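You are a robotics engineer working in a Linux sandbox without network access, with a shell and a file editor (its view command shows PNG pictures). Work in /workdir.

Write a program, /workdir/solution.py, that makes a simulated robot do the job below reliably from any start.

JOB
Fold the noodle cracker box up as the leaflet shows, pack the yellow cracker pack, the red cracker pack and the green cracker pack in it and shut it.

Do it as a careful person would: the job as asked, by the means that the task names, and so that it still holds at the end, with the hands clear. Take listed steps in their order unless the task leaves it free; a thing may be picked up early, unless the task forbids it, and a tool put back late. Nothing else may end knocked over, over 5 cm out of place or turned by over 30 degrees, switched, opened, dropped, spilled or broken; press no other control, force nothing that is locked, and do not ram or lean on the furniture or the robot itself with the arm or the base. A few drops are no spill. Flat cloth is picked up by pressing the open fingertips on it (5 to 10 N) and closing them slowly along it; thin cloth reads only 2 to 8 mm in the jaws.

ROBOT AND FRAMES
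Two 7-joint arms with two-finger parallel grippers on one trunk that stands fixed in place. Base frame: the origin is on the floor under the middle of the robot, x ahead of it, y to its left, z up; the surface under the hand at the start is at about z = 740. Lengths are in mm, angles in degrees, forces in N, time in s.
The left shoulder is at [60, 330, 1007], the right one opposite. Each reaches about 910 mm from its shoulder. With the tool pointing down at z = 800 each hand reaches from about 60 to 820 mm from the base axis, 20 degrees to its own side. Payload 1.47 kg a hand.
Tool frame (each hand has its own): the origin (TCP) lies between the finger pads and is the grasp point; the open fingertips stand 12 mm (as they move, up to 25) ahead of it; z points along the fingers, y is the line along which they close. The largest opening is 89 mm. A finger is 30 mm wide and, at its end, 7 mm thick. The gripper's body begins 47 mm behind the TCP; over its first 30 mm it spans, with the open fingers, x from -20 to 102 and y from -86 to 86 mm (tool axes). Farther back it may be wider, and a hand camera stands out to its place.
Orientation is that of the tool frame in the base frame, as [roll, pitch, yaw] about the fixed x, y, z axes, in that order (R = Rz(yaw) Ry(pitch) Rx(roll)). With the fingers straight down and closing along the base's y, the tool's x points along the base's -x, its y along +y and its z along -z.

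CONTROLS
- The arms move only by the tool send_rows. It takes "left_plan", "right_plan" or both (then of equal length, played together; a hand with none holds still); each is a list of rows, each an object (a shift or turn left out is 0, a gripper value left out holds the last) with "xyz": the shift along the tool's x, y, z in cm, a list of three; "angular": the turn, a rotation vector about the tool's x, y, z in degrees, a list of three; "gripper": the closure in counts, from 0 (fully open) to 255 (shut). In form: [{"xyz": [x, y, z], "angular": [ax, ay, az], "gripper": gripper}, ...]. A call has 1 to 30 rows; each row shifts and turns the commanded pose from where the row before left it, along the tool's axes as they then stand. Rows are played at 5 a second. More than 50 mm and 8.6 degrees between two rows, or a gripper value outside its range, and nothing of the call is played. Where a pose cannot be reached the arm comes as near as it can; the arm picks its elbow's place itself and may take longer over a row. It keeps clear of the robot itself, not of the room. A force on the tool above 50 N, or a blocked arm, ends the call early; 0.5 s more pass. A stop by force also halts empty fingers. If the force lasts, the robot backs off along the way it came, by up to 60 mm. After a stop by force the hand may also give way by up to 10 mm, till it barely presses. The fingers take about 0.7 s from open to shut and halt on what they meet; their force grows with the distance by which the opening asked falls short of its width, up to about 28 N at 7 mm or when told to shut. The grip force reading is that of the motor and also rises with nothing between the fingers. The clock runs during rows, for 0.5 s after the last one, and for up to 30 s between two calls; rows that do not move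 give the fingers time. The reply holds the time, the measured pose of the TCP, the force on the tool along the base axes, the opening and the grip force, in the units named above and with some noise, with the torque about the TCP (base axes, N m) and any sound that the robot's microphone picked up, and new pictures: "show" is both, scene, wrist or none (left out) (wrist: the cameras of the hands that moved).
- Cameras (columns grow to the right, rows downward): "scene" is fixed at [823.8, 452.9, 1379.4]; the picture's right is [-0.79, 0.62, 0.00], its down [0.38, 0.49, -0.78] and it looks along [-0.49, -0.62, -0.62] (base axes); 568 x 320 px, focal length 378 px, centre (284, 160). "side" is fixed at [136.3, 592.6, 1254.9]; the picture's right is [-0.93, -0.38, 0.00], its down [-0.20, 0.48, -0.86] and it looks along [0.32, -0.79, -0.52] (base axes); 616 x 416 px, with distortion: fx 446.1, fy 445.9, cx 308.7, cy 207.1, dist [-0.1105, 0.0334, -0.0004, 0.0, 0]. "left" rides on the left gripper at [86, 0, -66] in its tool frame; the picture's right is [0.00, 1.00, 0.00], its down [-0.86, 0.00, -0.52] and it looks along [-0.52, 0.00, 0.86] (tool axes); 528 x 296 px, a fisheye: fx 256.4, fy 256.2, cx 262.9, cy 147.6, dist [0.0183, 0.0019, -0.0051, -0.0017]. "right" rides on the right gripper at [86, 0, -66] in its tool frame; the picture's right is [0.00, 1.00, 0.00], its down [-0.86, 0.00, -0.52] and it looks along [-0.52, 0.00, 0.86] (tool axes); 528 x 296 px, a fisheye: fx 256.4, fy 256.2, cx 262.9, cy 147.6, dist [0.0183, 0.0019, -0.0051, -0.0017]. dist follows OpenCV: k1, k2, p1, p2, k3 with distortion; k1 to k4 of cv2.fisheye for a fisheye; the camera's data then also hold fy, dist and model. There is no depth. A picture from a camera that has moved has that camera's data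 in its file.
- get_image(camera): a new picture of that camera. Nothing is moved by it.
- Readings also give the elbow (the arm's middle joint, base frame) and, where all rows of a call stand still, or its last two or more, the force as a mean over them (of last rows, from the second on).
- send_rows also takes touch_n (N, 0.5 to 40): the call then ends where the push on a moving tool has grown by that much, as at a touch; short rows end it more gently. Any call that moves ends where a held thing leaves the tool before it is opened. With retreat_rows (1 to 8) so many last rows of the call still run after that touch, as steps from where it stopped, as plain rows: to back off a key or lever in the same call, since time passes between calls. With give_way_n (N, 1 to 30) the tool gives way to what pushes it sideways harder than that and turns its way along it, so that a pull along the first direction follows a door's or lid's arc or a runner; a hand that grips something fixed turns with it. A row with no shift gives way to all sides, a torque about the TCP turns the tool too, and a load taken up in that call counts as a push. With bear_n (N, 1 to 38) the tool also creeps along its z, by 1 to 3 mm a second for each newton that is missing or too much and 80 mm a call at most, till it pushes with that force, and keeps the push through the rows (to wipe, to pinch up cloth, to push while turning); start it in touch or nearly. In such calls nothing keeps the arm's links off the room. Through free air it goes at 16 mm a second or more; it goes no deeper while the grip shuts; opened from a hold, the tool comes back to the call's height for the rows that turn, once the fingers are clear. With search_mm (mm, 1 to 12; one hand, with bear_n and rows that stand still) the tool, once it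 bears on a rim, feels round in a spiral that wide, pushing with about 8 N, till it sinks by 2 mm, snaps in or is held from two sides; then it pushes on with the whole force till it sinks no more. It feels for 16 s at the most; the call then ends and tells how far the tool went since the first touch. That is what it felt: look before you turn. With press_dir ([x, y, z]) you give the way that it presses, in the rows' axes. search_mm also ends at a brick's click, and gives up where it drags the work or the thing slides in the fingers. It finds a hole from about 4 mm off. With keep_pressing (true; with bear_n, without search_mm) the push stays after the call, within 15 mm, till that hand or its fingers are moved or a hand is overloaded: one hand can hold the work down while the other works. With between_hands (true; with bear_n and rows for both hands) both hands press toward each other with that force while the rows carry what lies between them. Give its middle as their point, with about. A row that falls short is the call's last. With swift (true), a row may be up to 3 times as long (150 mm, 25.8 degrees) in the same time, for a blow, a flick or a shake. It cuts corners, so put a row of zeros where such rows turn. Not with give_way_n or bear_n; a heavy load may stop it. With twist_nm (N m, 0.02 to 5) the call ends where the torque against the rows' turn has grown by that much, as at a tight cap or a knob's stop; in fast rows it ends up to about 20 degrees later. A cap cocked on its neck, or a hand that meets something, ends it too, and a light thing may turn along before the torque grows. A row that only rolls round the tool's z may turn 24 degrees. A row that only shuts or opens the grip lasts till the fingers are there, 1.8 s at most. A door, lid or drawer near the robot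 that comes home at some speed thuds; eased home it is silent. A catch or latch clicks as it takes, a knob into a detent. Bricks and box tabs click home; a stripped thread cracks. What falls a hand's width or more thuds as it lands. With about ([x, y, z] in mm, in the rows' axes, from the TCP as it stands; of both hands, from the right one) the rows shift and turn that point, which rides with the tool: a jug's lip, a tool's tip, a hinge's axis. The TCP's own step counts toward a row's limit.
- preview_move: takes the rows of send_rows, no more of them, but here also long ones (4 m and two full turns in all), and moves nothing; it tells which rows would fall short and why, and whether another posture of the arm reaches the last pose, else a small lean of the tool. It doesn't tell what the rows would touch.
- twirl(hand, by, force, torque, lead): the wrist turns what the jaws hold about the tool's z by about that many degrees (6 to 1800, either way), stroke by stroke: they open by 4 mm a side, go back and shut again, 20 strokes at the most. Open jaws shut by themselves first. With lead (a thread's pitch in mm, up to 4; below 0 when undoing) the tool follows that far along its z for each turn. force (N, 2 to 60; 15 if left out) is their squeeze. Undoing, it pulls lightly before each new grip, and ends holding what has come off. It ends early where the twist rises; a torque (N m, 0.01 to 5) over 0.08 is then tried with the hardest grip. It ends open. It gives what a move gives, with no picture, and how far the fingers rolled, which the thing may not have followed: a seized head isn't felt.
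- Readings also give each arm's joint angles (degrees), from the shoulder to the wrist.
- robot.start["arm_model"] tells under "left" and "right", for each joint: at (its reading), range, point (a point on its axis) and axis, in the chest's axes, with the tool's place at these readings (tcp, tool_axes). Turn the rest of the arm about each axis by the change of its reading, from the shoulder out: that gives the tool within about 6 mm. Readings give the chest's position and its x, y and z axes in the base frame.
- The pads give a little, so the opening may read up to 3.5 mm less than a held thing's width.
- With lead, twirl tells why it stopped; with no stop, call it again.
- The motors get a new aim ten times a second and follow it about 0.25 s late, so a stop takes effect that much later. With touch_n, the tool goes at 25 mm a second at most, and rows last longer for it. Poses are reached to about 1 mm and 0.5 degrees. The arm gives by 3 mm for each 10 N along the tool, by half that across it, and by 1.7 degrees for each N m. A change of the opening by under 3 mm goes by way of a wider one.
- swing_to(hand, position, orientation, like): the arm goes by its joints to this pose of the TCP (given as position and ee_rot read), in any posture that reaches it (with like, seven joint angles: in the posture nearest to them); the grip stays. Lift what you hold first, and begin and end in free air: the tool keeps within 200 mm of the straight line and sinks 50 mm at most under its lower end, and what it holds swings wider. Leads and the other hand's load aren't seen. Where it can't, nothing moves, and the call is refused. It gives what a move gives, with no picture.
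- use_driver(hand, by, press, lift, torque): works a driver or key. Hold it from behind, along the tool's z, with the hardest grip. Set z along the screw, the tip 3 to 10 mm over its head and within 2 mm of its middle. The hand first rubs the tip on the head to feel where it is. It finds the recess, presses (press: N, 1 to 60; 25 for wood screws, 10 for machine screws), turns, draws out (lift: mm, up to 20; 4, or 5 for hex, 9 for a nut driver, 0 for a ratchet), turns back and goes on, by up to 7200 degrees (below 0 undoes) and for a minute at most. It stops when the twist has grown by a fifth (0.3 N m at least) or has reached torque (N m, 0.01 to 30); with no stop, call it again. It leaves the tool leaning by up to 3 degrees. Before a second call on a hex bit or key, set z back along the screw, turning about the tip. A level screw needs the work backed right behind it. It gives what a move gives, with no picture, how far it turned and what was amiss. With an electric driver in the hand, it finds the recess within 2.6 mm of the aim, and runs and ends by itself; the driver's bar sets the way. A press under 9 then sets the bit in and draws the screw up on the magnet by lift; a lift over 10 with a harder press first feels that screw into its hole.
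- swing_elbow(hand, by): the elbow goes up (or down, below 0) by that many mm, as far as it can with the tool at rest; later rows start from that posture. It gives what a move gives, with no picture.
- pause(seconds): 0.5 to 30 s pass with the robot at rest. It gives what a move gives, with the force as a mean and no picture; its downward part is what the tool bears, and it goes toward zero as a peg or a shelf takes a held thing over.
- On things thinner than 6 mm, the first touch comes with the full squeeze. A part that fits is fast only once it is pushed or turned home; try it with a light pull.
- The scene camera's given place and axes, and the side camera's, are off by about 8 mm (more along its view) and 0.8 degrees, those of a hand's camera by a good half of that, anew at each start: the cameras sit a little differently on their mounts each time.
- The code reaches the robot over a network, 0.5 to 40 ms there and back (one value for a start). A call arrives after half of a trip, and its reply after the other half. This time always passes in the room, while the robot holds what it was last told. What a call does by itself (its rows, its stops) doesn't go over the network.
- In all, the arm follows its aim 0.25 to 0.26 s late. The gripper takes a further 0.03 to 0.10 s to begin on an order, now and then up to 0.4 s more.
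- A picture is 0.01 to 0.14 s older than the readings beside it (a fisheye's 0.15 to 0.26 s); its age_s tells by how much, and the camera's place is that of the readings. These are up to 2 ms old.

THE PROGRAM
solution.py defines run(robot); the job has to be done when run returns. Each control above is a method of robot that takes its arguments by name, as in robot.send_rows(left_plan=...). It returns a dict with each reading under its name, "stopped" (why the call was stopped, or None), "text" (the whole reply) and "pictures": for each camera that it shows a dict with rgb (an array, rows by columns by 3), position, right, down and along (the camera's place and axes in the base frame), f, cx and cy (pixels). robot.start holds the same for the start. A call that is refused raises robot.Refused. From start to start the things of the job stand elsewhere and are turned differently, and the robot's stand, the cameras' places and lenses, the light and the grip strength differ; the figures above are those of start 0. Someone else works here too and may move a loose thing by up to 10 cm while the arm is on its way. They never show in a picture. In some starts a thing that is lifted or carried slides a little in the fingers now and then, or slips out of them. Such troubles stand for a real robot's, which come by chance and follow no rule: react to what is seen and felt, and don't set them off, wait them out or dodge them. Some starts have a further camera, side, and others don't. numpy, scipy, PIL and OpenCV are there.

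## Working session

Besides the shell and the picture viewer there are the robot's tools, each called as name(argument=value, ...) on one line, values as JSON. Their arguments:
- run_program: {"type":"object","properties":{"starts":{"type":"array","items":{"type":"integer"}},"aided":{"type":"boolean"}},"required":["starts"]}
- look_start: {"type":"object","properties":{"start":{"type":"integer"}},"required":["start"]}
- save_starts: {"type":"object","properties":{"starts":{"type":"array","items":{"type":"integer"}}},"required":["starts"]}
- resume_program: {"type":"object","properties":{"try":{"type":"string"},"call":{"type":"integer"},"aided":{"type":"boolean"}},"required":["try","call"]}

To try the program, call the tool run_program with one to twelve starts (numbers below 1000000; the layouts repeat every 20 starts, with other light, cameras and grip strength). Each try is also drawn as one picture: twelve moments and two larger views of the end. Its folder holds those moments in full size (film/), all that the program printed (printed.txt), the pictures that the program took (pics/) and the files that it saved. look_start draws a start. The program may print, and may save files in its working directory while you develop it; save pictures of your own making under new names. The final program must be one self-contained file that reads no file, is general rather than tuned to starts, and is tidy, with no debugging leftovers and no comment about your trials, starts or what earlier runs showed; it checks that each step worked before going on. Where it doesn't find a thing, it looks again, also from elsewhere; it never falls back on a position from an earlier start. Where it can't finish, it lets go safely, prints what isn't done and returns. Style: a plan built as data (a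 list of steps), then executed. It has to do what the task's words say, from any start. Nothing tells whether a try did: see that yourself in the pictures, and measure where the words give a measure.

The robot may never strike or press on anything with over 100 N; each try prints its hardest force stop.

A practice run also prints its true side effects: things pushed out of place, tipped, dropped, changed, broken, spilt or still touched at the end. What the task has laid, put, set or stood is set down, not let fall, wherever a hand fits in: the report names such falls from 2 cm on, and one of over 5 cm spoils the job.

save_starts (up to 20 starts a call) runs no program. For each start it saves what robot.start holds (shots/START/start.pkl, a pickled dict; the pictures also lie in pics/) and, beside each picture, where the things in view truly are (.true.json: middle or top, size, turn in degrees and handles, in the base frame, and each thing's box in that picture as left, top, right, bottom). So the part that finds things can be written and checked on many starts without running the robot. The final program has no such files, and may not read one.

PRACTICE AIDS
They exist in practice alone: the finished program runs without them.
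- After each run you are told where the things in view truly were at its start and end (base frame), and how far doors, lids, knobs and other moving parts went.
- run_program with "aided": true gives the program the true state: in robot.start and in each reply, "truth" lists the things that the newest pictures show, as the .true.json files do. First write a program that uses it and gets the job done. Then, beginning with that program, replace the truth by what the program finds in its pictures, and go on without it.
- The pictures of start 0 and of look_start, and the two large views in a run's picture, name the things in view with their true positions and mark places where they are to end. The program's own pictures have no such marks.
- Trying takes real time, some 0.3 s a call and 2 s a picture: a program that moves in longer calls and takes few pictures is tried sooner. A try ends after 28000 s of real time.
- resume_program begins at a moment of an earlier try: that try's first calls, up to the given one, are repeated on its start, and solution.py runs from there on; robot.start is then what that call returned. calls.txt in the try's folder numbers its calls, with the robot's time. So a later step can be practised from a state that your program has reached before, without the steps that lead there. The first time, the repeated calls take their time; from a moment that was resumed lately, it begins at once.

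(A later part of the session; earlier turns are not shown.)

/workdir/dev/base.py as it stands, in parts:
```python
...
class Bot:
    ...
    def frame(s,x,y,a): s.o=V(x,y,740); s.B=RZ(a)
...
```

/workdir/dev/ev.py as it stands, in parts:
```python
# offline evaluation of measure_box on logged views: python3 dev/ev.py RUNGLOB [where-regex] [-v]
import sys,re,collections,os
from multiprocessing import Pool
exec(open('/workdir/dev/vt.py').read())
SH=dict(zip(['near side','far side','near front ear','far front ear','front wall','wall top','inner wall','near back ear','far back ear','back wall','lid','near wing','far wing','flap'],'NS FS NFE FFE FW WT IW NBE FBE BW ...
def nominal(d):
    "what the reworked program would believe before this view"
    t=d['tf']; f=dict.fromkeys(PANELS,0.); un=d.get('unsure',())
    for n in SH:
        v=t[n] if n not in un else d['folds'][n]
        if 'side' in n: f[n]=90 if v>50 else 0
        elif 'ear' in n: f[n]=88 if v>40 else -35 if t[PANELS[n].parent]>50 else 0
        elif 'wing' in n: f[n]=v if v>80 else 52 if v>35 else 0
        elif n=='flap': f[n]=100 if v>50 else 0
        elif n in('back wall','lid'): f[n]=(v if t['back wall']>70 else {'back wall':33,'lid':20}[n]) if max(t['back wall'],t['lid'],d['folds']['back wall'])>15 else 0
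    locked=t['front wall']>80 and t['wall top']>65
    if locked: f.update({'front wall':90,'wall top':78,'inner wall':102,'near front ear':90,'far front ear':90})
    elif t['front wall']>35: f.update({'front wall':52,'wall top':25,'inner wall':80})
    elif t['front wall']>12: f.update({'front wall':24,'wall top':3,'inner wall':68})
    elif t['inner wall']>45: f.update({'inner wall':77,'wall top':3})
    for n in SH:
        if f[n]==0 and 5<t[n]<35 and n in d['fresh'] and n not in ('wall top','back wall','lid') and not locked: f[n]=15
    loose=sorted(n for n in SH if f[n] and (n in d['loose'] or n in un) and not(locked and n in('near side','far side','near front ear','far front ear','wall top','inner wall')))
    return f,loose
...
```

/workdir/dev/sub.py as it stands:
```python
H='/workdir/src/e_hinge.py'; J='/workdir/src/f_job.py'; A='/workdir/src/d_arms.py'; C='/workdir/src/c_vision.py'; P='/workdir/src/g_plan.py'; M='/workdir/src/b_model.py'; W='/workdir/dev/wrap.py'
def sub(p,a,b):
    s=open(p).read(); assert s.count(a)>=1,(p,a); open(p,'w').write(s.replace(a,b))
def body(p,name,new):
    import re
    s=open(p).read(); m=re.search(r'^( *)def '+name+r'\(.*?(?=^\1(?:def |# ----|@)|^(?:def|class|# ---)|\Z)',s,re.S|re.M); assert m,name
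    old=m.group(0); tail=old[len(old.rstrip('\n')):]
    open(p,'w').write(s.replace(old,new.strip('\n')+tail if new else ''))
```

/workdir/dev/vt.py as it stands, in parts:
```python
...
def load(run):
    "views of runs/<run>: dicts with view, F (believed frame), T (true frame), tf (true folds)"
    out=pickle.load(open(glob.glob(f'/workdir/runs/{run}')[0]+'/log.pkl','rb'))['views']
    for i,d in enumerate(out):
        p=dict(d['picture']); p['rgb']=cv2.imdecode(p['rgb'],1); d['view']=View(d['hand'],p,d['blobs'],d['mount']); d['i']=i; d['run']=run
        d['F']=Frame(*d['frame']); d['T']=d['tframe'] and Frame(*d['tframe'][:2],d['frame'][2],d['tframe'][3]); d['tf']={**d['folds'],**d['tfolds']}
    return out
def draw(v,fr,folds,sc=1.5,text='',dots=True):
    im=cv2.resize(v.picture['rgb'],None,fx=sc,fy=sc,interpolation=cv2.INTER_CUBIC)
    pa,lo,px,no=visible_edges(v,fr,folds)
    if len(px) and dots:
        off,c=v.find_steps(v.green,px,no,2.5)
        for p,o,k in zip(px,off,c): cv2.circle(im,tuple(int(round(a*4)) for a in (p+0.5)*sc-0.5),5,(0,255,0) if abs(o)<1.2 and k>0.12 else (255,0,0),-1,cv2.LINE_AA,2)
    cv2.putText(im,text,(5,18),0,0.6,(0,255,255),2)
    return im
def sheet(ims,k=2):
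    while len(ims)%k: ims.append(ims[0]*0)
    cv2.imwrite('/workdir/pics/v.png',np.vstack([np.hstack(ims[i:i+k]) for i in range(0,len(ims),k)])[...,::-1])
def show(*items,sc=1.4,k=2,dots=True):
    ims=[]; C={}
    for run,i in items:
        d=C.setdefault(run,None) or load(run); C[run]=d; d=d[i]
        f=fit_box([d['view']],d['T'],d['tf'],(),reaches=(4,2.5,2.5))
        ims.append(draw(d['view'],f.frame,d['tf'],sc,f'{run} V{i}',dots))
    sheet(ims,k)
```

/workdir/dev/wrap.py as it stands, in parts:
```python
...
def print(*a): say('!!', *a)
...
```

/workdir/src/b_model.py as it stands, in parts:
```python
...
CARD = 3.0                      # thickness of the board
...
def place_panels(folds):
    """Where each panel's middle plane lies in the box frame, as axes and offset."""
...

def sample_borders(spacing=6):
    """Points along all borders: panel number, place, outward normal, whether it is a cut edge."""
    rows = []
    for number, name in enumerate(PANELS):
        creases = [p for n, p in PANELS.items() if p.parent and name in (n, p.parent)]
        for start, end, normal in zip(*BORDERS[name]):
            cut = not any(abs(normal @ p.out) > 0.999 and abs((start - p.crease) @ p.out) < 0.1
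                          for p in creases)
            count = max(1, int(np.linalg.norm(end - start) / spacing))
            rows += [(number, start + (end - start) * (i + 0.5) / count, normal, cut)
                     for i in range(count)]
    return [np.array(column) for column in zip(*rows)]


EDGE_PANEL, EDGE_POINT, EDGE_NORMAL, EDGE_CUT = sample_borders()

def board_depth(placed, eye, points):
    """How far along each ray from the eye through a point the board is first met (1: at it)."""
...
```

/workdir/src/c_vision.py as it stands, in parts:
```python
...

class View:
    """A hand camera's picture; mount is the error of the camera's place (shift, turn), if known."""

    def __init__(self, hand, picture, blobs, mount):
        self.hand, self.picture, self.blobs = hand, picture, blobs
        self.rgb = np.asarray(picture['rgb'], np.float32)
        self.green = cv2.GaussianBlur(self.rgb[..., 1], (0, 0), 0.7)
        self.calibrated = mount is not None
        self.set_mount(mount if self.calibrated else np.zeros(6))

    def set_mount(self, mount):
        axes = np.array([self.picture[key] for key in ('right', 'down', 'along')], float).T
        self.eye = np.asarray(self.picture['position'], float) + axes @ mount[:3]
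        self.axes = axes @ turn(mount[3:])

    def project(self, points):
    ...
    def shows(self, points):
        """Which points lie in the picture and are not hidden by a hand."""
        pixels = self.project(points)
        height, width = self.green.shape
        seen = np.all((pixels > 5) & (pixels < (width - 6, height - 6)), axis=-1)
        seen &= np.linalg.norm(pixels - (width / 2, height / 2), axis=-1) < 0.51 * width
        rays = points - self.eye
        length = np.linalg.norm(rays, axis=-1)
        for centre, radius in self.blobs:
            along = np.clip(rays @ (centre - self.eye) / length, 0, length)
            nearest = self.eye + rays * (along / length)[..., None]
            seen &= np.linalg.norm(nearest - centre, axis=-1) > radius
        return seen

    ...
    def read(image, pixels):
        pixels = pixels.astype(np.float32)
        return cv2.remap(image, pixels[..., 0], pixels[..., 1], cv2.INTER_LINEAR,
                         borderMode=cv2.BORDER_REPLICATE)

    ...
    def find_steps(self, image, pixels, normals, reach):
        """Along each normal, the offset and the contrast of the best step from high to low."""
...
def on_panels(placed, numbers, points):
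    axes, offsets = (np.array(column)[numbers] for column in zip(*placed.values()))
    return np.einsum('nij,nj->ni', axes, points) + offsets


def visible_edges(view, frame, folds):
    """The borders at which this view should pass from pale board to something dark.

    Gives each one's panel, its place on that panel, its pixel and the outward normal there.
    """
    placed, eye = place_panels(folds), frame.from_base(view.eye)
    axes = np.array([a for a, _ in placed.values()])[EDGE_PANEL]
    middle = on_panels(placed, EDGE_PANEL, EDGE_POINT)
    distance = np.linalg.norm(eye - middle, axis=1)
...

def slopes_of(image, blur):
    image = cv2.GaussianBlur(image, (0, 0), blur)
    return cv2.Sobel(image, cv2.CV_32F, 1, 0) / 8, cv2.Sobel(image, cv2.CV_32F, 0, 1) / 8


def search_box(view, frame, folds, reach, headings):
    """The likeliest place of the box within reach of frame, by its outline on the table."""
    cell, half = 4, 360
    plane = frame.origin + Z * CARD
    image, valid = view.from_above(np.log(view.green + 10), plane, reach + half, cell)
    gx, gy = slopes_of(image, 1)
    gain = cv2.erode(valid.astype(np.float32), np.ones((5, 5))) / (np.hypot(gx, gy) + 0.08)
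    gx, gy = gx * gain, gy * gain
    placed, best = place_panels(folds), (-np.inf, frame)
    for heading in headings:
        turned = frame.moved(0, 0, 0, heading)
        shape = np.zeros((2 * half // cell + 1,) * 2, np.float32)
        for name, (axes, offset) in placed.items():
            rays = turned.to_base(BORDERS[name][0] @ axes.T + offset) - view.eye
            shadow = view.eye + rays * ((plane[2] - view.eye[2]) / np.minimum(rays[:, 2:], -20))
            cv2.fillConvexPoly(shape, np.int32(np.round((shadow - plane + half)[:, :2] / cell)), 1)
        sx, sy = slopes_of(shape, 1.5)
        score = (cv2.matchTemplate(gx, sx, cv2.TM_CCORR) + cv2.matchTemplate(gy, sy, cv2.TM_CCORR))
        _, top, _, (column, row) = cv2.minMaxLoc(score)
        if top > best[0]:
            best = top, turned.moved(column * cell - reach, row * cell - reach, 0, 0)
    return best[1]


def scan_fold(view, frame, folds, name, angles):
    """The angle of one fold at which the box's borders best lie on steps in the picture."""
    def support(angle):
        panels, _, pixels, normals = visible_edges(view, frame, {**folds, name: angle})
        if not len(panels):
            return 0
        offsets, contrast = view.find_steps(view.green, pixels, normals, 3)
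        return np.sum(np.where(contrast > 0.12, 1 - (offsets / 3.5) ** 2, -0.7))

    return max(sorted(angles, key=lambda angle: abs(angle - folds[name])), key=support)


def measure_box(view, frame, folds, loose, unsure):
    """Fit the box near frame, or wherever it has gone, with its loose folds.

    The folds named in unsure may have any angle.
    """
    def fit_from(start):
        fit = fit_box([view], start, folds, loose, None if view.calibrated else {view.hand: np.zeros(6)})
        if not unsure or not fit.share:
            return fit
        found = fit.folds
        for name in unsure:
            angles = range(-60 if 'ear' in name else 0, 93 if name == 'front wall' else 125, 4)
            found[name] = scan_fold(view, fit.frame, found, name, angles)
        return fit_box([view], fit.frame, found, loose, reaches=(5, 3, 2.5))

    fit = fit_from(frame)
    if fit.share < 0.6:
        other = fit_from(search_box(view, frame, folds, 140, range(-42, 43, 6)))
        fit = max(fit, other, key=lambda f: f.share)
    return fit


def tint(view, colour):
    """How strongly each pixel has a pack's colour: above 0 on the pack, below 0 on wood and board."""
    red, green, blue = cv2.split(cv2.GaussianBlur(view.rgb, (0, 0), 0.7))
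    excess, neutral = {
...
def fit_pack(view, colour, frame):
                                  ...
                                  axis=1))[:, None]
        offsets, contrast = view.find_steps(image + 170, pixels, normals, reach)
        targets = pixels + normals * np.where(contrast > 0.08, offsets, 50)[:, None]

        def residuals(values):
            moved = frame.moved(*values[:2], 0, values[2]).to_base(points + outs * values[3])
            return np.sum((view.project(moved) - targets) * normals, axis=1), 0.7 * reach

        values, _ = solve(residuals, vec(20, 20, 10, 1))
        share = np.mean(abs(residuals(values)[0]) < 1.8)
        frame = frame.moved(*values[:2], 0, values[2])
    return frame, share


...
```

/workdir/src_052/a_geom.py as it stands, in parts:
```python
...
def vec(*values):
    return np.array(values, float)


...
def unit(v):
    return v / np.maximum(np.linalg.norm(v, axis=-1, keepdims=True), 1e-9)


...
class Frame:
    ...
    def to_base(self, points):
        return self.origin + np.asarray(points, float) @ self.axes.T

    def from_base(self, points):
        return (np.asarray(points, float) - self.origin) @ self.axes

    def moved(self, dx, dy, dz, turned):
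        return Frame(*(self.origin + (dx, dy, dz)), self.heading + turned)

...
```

View /workdir/pics/v.png

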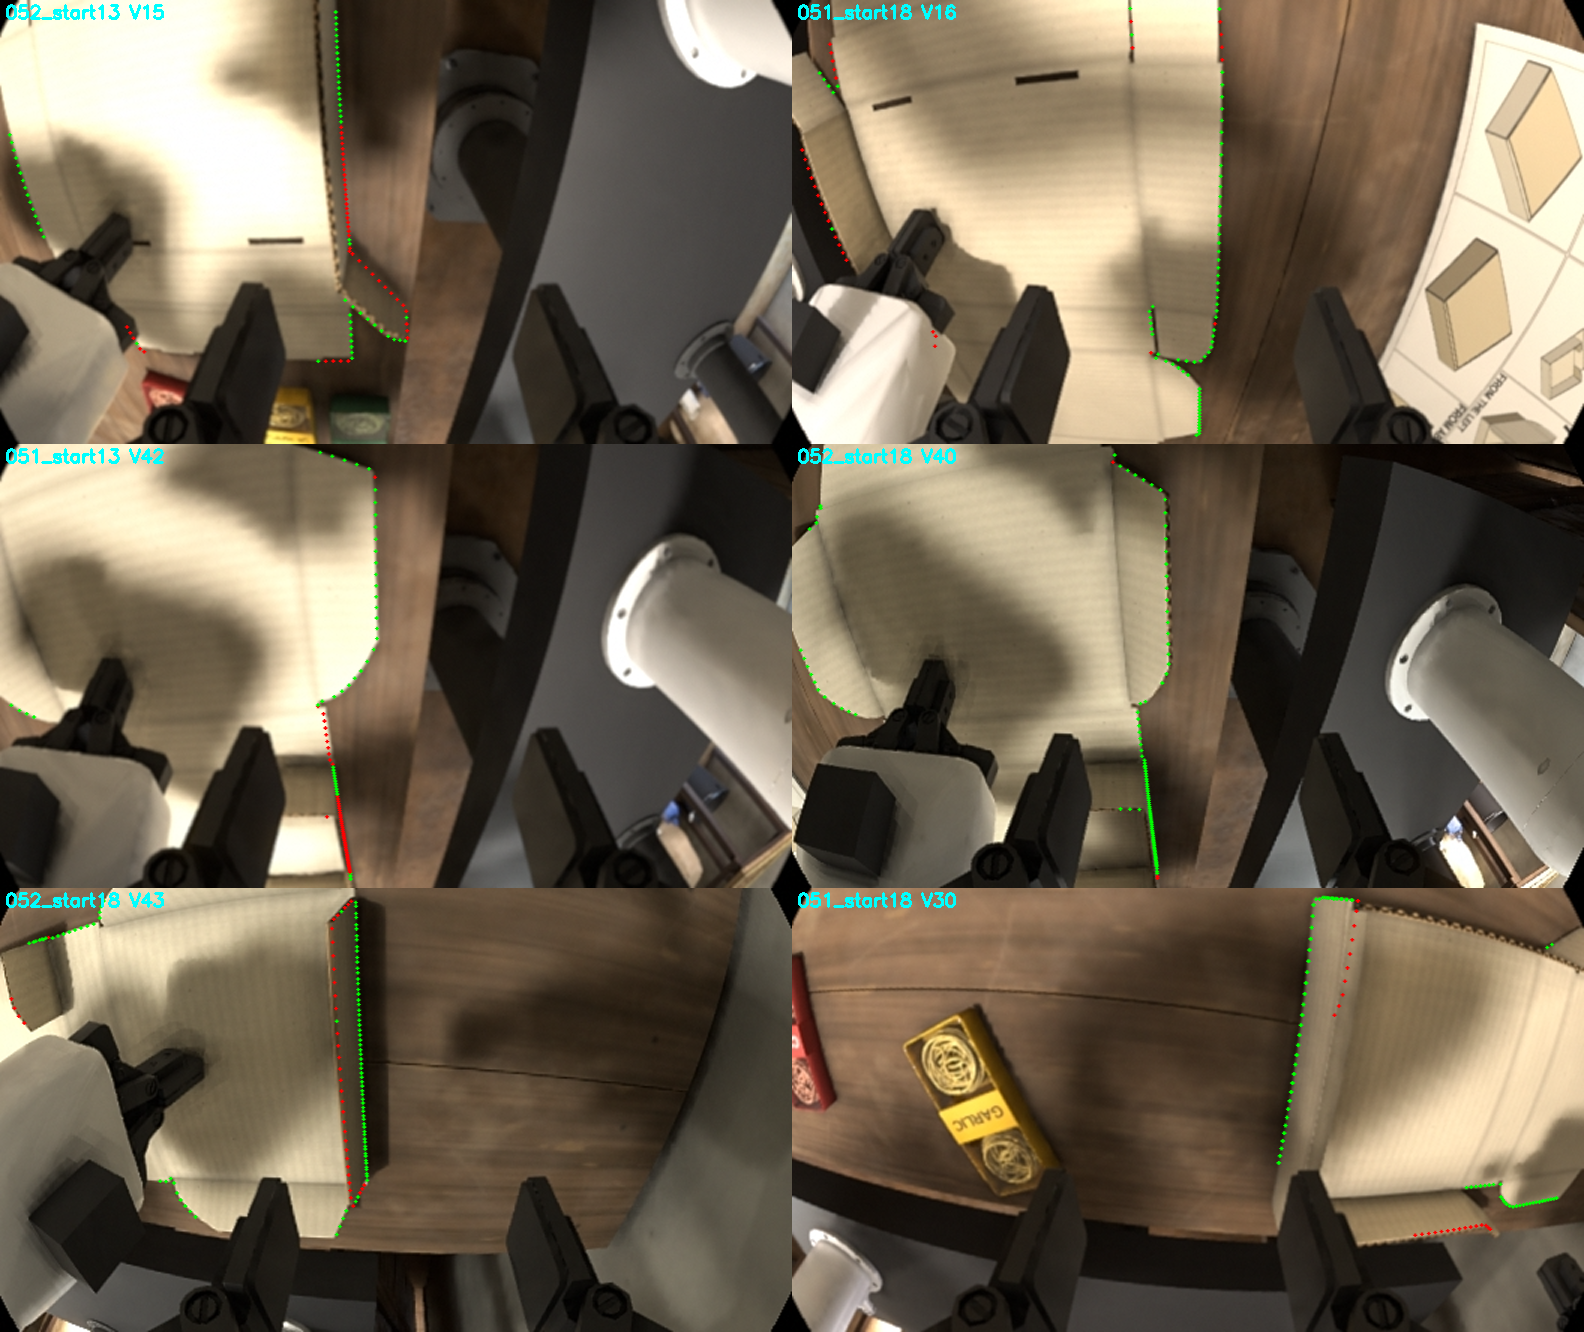

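```bash
cd /workdir && python3 - <<'E'
exec(open('/workdir/dev/sub.py').read())
sub('dev/ev.py',"elif 'ear' in n:","elif n.endswith(' ear'):")
s=open(C).read()
a=s.index('def visible_edges'); b=s.index('def slopes_of')
s=s[:a]+'''Edges = namedtuple('Edges', 'panels local pixels normals outer')


def visible_edges(view, frame, folds):
    """The borders at which this view may pass from pale to dark.

    Gives each one's panel, its place on that panel, its pixel, the way from pale to dark there,
    and whether it is part of the box's outline.  A cut edge that faces the camera is a dark band.
    """
    placed, eye = place_panels(folds), frame.from_base(view.eye)
    axes = np.array([a for a, _ in placed.values()])[EDGE_PANEL]
    middle = on_panels(placed, EDGE_PANEL, EDGE_POINT)
    distance = np.linalg.norm(eye - middle, axis=1)
    to_eye = np.einsum('nji,nj->ni', axes, unit(eye - middle))
    across = unit(np.cross(EDGE_TANGENT, to_eye))
    slant = np.sum(across * EDGE_NORMAL, axis=1)
    across *= np.sign(slant)[:, None]
    pixel_size = distance / view.picture['f']
    face = EDGE_POINT + np.where(EDGE_CUT[:, None], Z * np.sign(to_eye[:, 2:]), across) * CARD / 2
    rim = EDGE_POINT + np.where(EDGE_CUT[:, None], Z * np.sign(across[:, 2:]), across) * CARD / 2

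    def seen_at(local, pixels):
        points = on_panels(placed, EDGE_PANEL, local + across * pixel_size[:, None] * pixels)
        return (board_depth(placed, eye, points) - 1) * distance

    behind = np.minimum(seen_at(rim, 0.5), seen_at(rim, 2.5))
    inside = seen_at(face, -2.5)
    usable = (behind > 6) & (inside < 12) & ~(EDGE_CUT & ((inside < -12) | (abs(slant) < 0.15)))
    usable &= view.shows(frame.to_base(middle))

    def pixels_of(local):
        return view.project(frame.to_base(on_panels(placed, EDGE_PANEL, local)))

    pixels = pixels_of(EDGE_POINT)
    along = pixels_of(EDGE_POINT + EDGE_TANGENT) - pixels
    normals = unit(along)[:, ::-1] * (1, -1)
    normals *= np.sign(np.sum(normals * (pixels_of(EDGE_POINT + across) - pixels), axis=1))[:, None]
    covered = np.cumsum(np.linalg.norm(along, axis=1) * EDGE_SPACING * usable)
    usable &= np.diff(covered // 4, prepend=-1) > 0
    outer = np.isinf(behind)
    inner = usable & ~outer
    columns = ((EDGE_PANEL, EDGE_PANEL), (face, rim), (pixels_of(face), pixels_of(rim)),
               (normals, -normals), (outer, outer))
    return Edges(*(np.concatenate([first[usable], second[inner]]) for first, second in columns))


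Fit = namedtuple('Fit', 'frame folds share count')


def fit_box(views, frame, folds, play, mounts=None, reaches=(12, 7, 4, 2.5, 2.5)):
    """Fit the box's place, the folds that have play and, if given, the cameras' mounts."""
    hands = sorted({view.hand for view in views}) if mounts else []
    spread = np.r_[30, 30, 8, list(play.values()), [4, 4, 4, 0.5, 0.5, 0.5] * len(hands)]
    values, known = np.zeros(len(spread)), 3 + len(play)

    def changed(values):
        for view in views if hands else ():
            view.set_mount(values[known:].reshape(-1, 6)[hands.index(view.hand)])
        return (frame.moved(*values[:2], 0, values[2]),
                {**folds, **{name: folds[name] + v for name, v in zip(play, values[3:])}})

    for reach in reaches:
        matches, count, now = [], 0, changed(values)
        for view in views:
            edges = visible_edges(view, *now)
            offsets, contrast = view.find_steps(view.pale, edges.pixels, edges.normals, reach)
            good = (contrast > LEAST_STEP) & (edges.outer | (reach < 5))
            edges = edges._replace(pixels=edges.pixels + edges.normals * offsets[:, None])
            matches.append((view, Edges(*(column[good] for column in edges))))
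            count += edges.outer.sum()
        outer = np.concatenate([edges.outer for _, edges in matches])
        if outer.sum() < 15:
            return Fit(frame, folds, 0, count)

        def residuals(values):
            new_frame, new_folds = changed(values)
            placed = place_panels(new_folds)
            return np.concatenate([
                np.sum((view.project(new_frame.to_base(on_panels(placed, edges.panels, edges.local)))
                        - edges.pixels) * edges.normals, axis=1) for view, edges in matches])

        values = solve(residuals, values, spread, 0.6 * reach)
    if mounts:
        mounts.update(zip(hands, values[known:].reshape(-1, 6)))
    return Fit(*changed(values), np.sum(abs(residuals(values)[outer]) < 1.5) / count, count)


'''+s[b:]
open(C,'w').write(s)
body(C,'solve','''
def solve(residuals, values, spread, scale):
    """Robust least squares from these values; spread tells how far each may be off zero."""
    for _ in range(3):
        errors = residuals(values)
        slopes = np.array([(residuals(values + step) - errors) / 0.01
                           for step in np.eye(len(values)) * 0.01]).T
        weights = 0.3 / (1 + (errors / scale) ** 2) ** 2
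        normal = slopes.T @ (slopes * weights[:, None]) + np.diag(1 / spread ** 2)
        values = values - np.linalg.solve(normal, slopes.T @ (errors * weights) + values / spread ** 2)
    return values
''')
sub(C,"return np.sum((view.project(moved) - targets) * normals, axis=1), 0.7 * reach","return np.sum((view.project(moved) - targets) * normals, axis=1)")
sub(C,"values, _ = solve(residuals, vec(20, 20, 10, 1))","values = solve(residuals, np.zeros(4), vec(20, 20, 10, 1), 0.7 * reach)")
sub(C,"abs(residuals(values)[0]) < 1.8","abs(residuals(values)) < 1.8")
sub(C,"self.green = cv2.GaussianBlur(self.rgb[..., 1], (0, 0), 0.7)","self.pale = cv2.GaussianBlur(np.maximum(self.rgb @ np.float32(PALE), 0), (0, 0), 0.7)")
sub(C,"self.green.shape","self.pale.shape"); sub(C,"view.green + 10","view.pale + 10")
sub(C,"class View:","import os\nPALE = eval(os.environ.get('PALE','(0, 1, 0)'))\nLEAST_STEP = float(os.environ.get('LS',0.12))\nPLAY = float(os.environ.get('PLAY',2.5))\n\nclass View:")
sub(C,"        pixels = pixels.astype(np.float32)\n","        if not pixels.size:\n            return np.zeros(pixels.shape[:-1])\n        pixels = pixels.astype(np.float32)\n")
body(C,'scan_fold','''
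def support(view, frame, folds):
    """How well the picture bears out the box at these folds."""
    edges = visible_edges(view, frame, folds)
    offsets, contrast = view.find_steps(view.pale, edges.pixels, edges.normals, 3)
    return np.sum(np.where(contrast > LEAST_STEP, 1 - (offsets / 2.5) ** 2, np.where(edges.outer, -0.7, -0.1)))
''')
body(C,'measure_box','''
def measure_box(view, frame, folds, loose, unsure):
    """Fit the box near frame, or wherever it has gone, with its loose folds.

    The folds named in unsure get another angle if the picture clearly speaks for it.
    """
    def fit_from(start):
        play = dict.fromkeys(loose, PLAY)
        fit = fit_box([view], start, folds, play, None if view.calibrated else {view.hand: None})
        for name in unsure if fit.share else ():
            angles = range(-40 if name.endswith(' ear') else 0, 93 if name == 'front wall' else 110, 4)
            scores = {angle: support(view, fit.frame, {**fit.folds, name: angle}) for angle in angles}
            best = max(scores, key=scores.get)
            if abs(best - fit.folds[name]) > 5 and scores[best] > support(view, fit.frame, fit.folds) + 5:
                other = fit_box([view], fit.frame, {**folds, name: best}, play, reaches=(5, 3, 2.5))
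                if support(view, *other[:2]) > support(view, *fit[:2]) + 8:
                    fit = other
        return fit

    fit = fit_from(frame)
    if fit.share < 0.6:
        other = fit_from(search_box(view, frame, folds, 140, range(-42, 43, 6)))
        fit = max(fit, other, key=lambda f: support(view, *f[:2]))
    return fit
''')
sub(M,"def sample_borders(spacing=6):","def sample_borders(spacing):")
sub(M,"EDGE_PANEL, EDGE_POINT, EDGE_NORMAL, EDGE_CUT = sample_borders()","EDGE_SPACING = 6\nEDGE_PANEL, EDGE_POINT, EDGE_NORMAL, EDGE_CUT = sample_borders(EDGE_SPACING)\nEDGE_TANGENT = np.cross(Z, EDGE_NORMAL)")
sub('dev/vt.py',"pa,lo,px,no=visible_edges(v,fr,folds)","pa,lo,px,no,ou=visible_edges(v,fr,folds)")
sub('dev/vt.py',"v.green","v.pale")
sub('dev/vt.py',"for p,o,k in zip(px,off,c): cv2.circle(im,tuple(int(round(a*4)) for a in (p+0.5)*sc-0.5),5,(0,255,0) if abs(o)<1.2 and k>0.12 else (255,0,0),-1,cv2.LINE_AA,2)",
"for p,o,k,u in sorted(zip(px,off,c,ou),key=lambda t:t[2]): cv2.circle(im,tuple(int(round(a*4)) for a in (p+0.5)*sc-0.5),5,((0,255,0) if u else (0,200,255)) if abs(o)<1.5 and k>LEAST_STEP else (255,0,0) if u else (255,0,255),-1,cv2.LINE_AA,2)")
sub('dev/vt.py',"d['tf'],(),reaches","d['tf'],{},reaches")
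E
export OMP_NUM_THREADS=1 OPENBLAS_NUM_THREADS=1; time python3 dev/ev.py 050,051,052 '' -v
```

```text
03r  n 32 mean [ 0.  -0.3 -0.2] max [1.9 2.3 0.8] share 0.93/0.96 cnt73 0.1s 
03r* n 16 mean [ 0.3 -0.3 -0. ] max [1.9 2.7 0.7] share 0.55/0.70 cnt95 1.0s fold -2..1
04l  n 38 mean [ 0.1  0.1 -0. ] max [1.9 8.7 0.7] share 0.85/0.93 cnt92 0.1s 
04l* n 11 mean [-0.1 -0.1  0.2] max [1.3 3.8 0.6] share 0.92/0.94 cnt113 0.5s fold -2..-1
05l  n 11 mean [-0.2  0.1 -0. ] max [1.3 1.1 0.5] share 0.87/0.89 cnt145 0.1s 
05l* n 11 mean [-0.3  0.  -0.1] max [1.8 0.9 0.9] share 0.86/0.87 cnt148 0.6s fold -1..0
06l  n 11 mean [-0.3 -0.1 -0. ] max [1.1 1.2 0.7] share 0.86/0.88 cnt93 0.1s 
06l* n 11 mean [-0.3 -0.4 -0. ] max [0.9 1.9 0.8] share 0.85/0.91 cnt88 0.6s fold -1..0
07l  n 22 mean [-0.2  0.   0.1] max [3.4 1.6 0.7] share 0.72/0.83 cnt71 0.1s 
07l* n 11 mean [-0.5  0.2  0.2] max [2.6 1.3 0.9] share 0.92/0.97 cnt34 0.6s fold 0..8
08l  n 11 mean [0.1 0.1 0.1] max [1.4 1.  0.8] share 0.66/0.86 cnt43 0.1s 
08l* n 11 mean [ 0.5 -0.3  0.1] max [1.6 1.3 0.7] share 0.76/0.89 cnt89 0.4s fold -0..1
09l  n  3 mean [ 0.3 -0.5  0.1] max [1.2 1.5 0.7] share 0.96/0.97 cnt233 0.2s 
09l* n 23 mean [ 0.3 -0.5  0. ] max [2.3 1.4 0.7] share 0.75/0.92 cnt83 0.4s fold -2..1
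10l  n 18 mean [0.2 0.  0.1] max [1.3 0.8 0.7] share 0.95/0.99 cnt159 0.1s 
11l  n  9 mean [0.  0.2 0.1] max [1.5 1.  0.5] share 0.93/0.98 cnt158 0.1s 
11r  n  9 mean [0.2 0.5 0.1] max [0.8 2.4 0.8] share 0.88/0.92 cnt121 0.1s 
11r* n  9 mean [-0.4  0.1  0.2] max [1.2 2.4 0.8] share 0.81/0.83 cnt113 0.6s fold -1..-0
12r  n  9 mean [-0.3  0.2  0.1] max [1.6 1.3 0.7] share 0.92/0.95 cnt203 0.1s 
12r* n  9 mean [-0.3 -0.1 -0.1] max [2.6 1.1 0.8] share 0.85/0.95 cnt203 0.6s fold -1..1
13r  n 18 mean [ 0.2  0.9 -0.1] max [1.3 2.1 0.8] share 0.84/0.96 cnt107 0.1s 
13r* n  9 mean [ 0.4  0.5 -0. ] max [1.1 1.  0.6] share 0.92/0.97 cnt105 0.4s fold -1..1
14r  n 19 mean [ 1.2  0.3 -0.2] max [7.  3.  2.2] share 0.59/0.94 cnt79 0.4s 
14r* n  9 mean [ 1.1  0.2 -0.4] max [3.6 2.7 1.8] share 0.72/0.95 cnt80 0.4s fold -1..3
15r  n 18 mean [ 1.1  0.9 -0.4] max [2.3 2.1 0.8] share 0.90/0.96 cnt60 0.1s 
15r* n  9 mean [ 1.2  0.3 -0.4] max [2.  1.2 0.9] share 0.91/0.96 cnt85 0.5s fold -3..-2
16l  n  7 mean [0.4 0.5 0.1] max [0.7 1.3 0.4] share 0.98/0.99 cnt130 0.1s 
16r  n  5 mean [ 1.6  0.4 -0.2] max [2.1 1.  0.6] share 0.91/0.99 cnt101 0.1s 
16r* n  4 mean [ 4.3 -0.3 -0.3] max [5.5 0.9 0.7] share 0.80/0.83 cnt122 0.9s fold -3..-0
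17l  n  2 mean [0.1 0.9 0. ] max [0.8 1.  0.2] share 0.92/0.95 cnt175 0.1s 
18l  n  2 mean [ 0.2  0.9 -0. ] max [0.9 1.1 0.3] share 0.93/0.96 cnt175 0.2s 
19l  n  4 mean [ 0.2  1.1 -0.2] max [0.9 1.5 0.5] share 0.91/0.97 cnt171 0.2s 
20l  n  2 mean [0.4 0.6 0. ] max [1.  1.6 0.3] share 0.97/0.98 cnt174 0.1s 
21l  n  4 mean [0.6 0.4 0.3] max [1.4 0.7 0.8] share 0.96/0.99 cnt170 0.2s 
22r* n  2 mean [3.3 0.5 0.4] max [4.6 0.6 0.6] share 0.74/0.80 cnt151 0.8s fold -1..0
ALL 399 rms [1.12 1.19 0.4 ] >2.5: 25 >4: 8 share<.6: 3 mean share 0.912 fold>7: 4
03r* 050_start13 13 [-0.7 -1.1 -0.7] 0.55 n96 NS92(93)
07l* 051_start13 24 [-1.4  0.4  0.5] 0.96 n97 IW84(77)
14r  051_start13 41 [ 3.9 -1.5 -0.4] 0.69 n80 
14r  051_start13 42 [ 7.  -3.  -2.2] 0.59 n79 
14r* 051_start13 43 [ 3.6 -2.3 -1.8] 0.72 n80 NW53(50)
04l  051_start16 18 [ 0.7  3.1 -0. ] 0.90 n97 
04l* 051_start16 19 [ 0.5 -3.8  0.3] 0.95 n113 FS90(91)
07l  051_start16 25 [-3.4 -0.6 -0.3] 0.83 n72 
04l  051_start18 16 [ 0.4  8.7 -0.4] 0.92 n92 
04l  051_start8 16 [ 0.2 -7.   0.3] 0.85 n117 
07l* 051_start8 24 [0.8 1.  0. ] 0.98 n96 IW84(77)
03r* 052_start13 15 [-0.6  1.6 -0.7] 0.57 n97 NS91(92)
07l* 052_start13 25 [-0.   1.3  0.2] 0.98 n96 IW84(77)
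04l  052_start18 15 [-0.7  3.2 -0.2] 0.90 n100 
07l* 052_start18 23 [-0.3 -0.1 -0.1] 0.98 n96 IW84(76)
16r* 052_start18 46 [ 4.7  0.1 -0.7] 0.93 n122 BW33(33?) LID20(20)
22r* 052_start18 72 [4.6 0.4 0.1] 0.74 n157 BW31(32?) LID20(20)
04l  052_start8 15 [ 0.6 -6.7 -0.4] 0.87 n118 
16r* 052_start8 46 [ 4.9 -0.9 -0.3] 0.80 n143 BW33(33?) LID20(22)
16r* 052_start8 50 [ 5.5 -0.6 -0.3] 0.83 n142 BW34(34?) LID21(24)
real	0m59.304s
user	1m39.955s
sys	0m0.797s
```

```bash
cd /workdir && export OMP_NUM_THREADS=1 OPENBLAS_NUM_THREADS=1; python3 - <<'E'
exec(open('dev/vt.py').read())
ims=[]
for run,i in (('052_start18',46),('052_start8',46),('051_start13',42),('052_start8',15)):
    d=load(run)[i]; tf=d['tf']
    if i==46: tf={**tf,'back wall':33,'lid':20}
    im=draw(d['view'],d['T'],tf,2.6,f'{run} V{i} truth')
    ims.append(im[:, 280:1180] if i==46 else im[:, :900]); print(d['mount'], {k:v for k,v in tf.items() if v})
sheet(ims,2)
E
for p in '(-1,2,0)' '(-0.5,1,0.5)' '(-1,1,1)' ; do echo $p; PALE=$p python3 dev/ev.py 051,052 '' -q; done
```

```text
[-2.52 -0.29 -2.45  0.53  0.04  0.16] {'front wall': 89.6, 'wall top': 75.7, 'inner wall': 103.2, 'back wall': 33, 'lid': 20, 'flap': 99.5, 'near side': 91.1, 'near front ear': 89.6, 'near back ear': 87.9, 'near wing': 50.6, 'far side': 90.2, 'far front ear': 89.6, 'far back ear': 89.4, 'far wing': 53.8}
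[ 3.33 -0.68 -6.17 -0.13  0.13  0.53] {'front wall': 89.5, 'wall top': 78.6, 'inner wall': 100.4, 'back wall': 33, 'lid': 20, 'flap': 98.3, 'near side': 89.7, 'near front ear': 89.6, 'near back ear': 87.7, 'near wing': 52.3, 'far side': 89.5, 'far front ear': 89.6, 'far back ear': 86.0, 'far wing': 53.1}
[-1.22  2.41 10.74  0.26 -0.19  0.01] {'front wall': 89.5, 'wall top': 78.0, 'inner wall': 101.0, 'back wall': -0.1, 'lid': 0.2, 'near side': 90.8, 'near front ear': 89.6, 'near back ear': 87.0, 'near wing': 11.4, 'far side': 90.0, 'far front ear': 89.6, 'far back ear': 86.5, 'far wing': 52.3}
[ 1.88  3.37 -4.38 -0.2   0.67 -0.03] {'front wall': 0.1, 'back wall': 0.1, 'lid': -0.1, 'near side': 92.3, 'near front ear': -37.9, 'near back ear': -37.9, 'near wing': 0.1, 'far side': 14.0, 'far back ear': 0.4}
(-1,2,0)
ALL 351 rms [1.15 1.2  0.39] >2.5: 24 >4: 9 share<.6: 1 mean share 0.923 fold>7: 5
(-0.5,1,0.5)
ALL 351 rms [1.13 1.23 0.39] >2.5: 24 >4: 8 share<.6: 1 mean share 0.92 fold>7: 4
(-1,1,1)
ALL 351 rms [1.14 1.22 0.38] >2.5: 23 >4: 9 share<.6: 1 mean share 0.927 fold>7: 6
```

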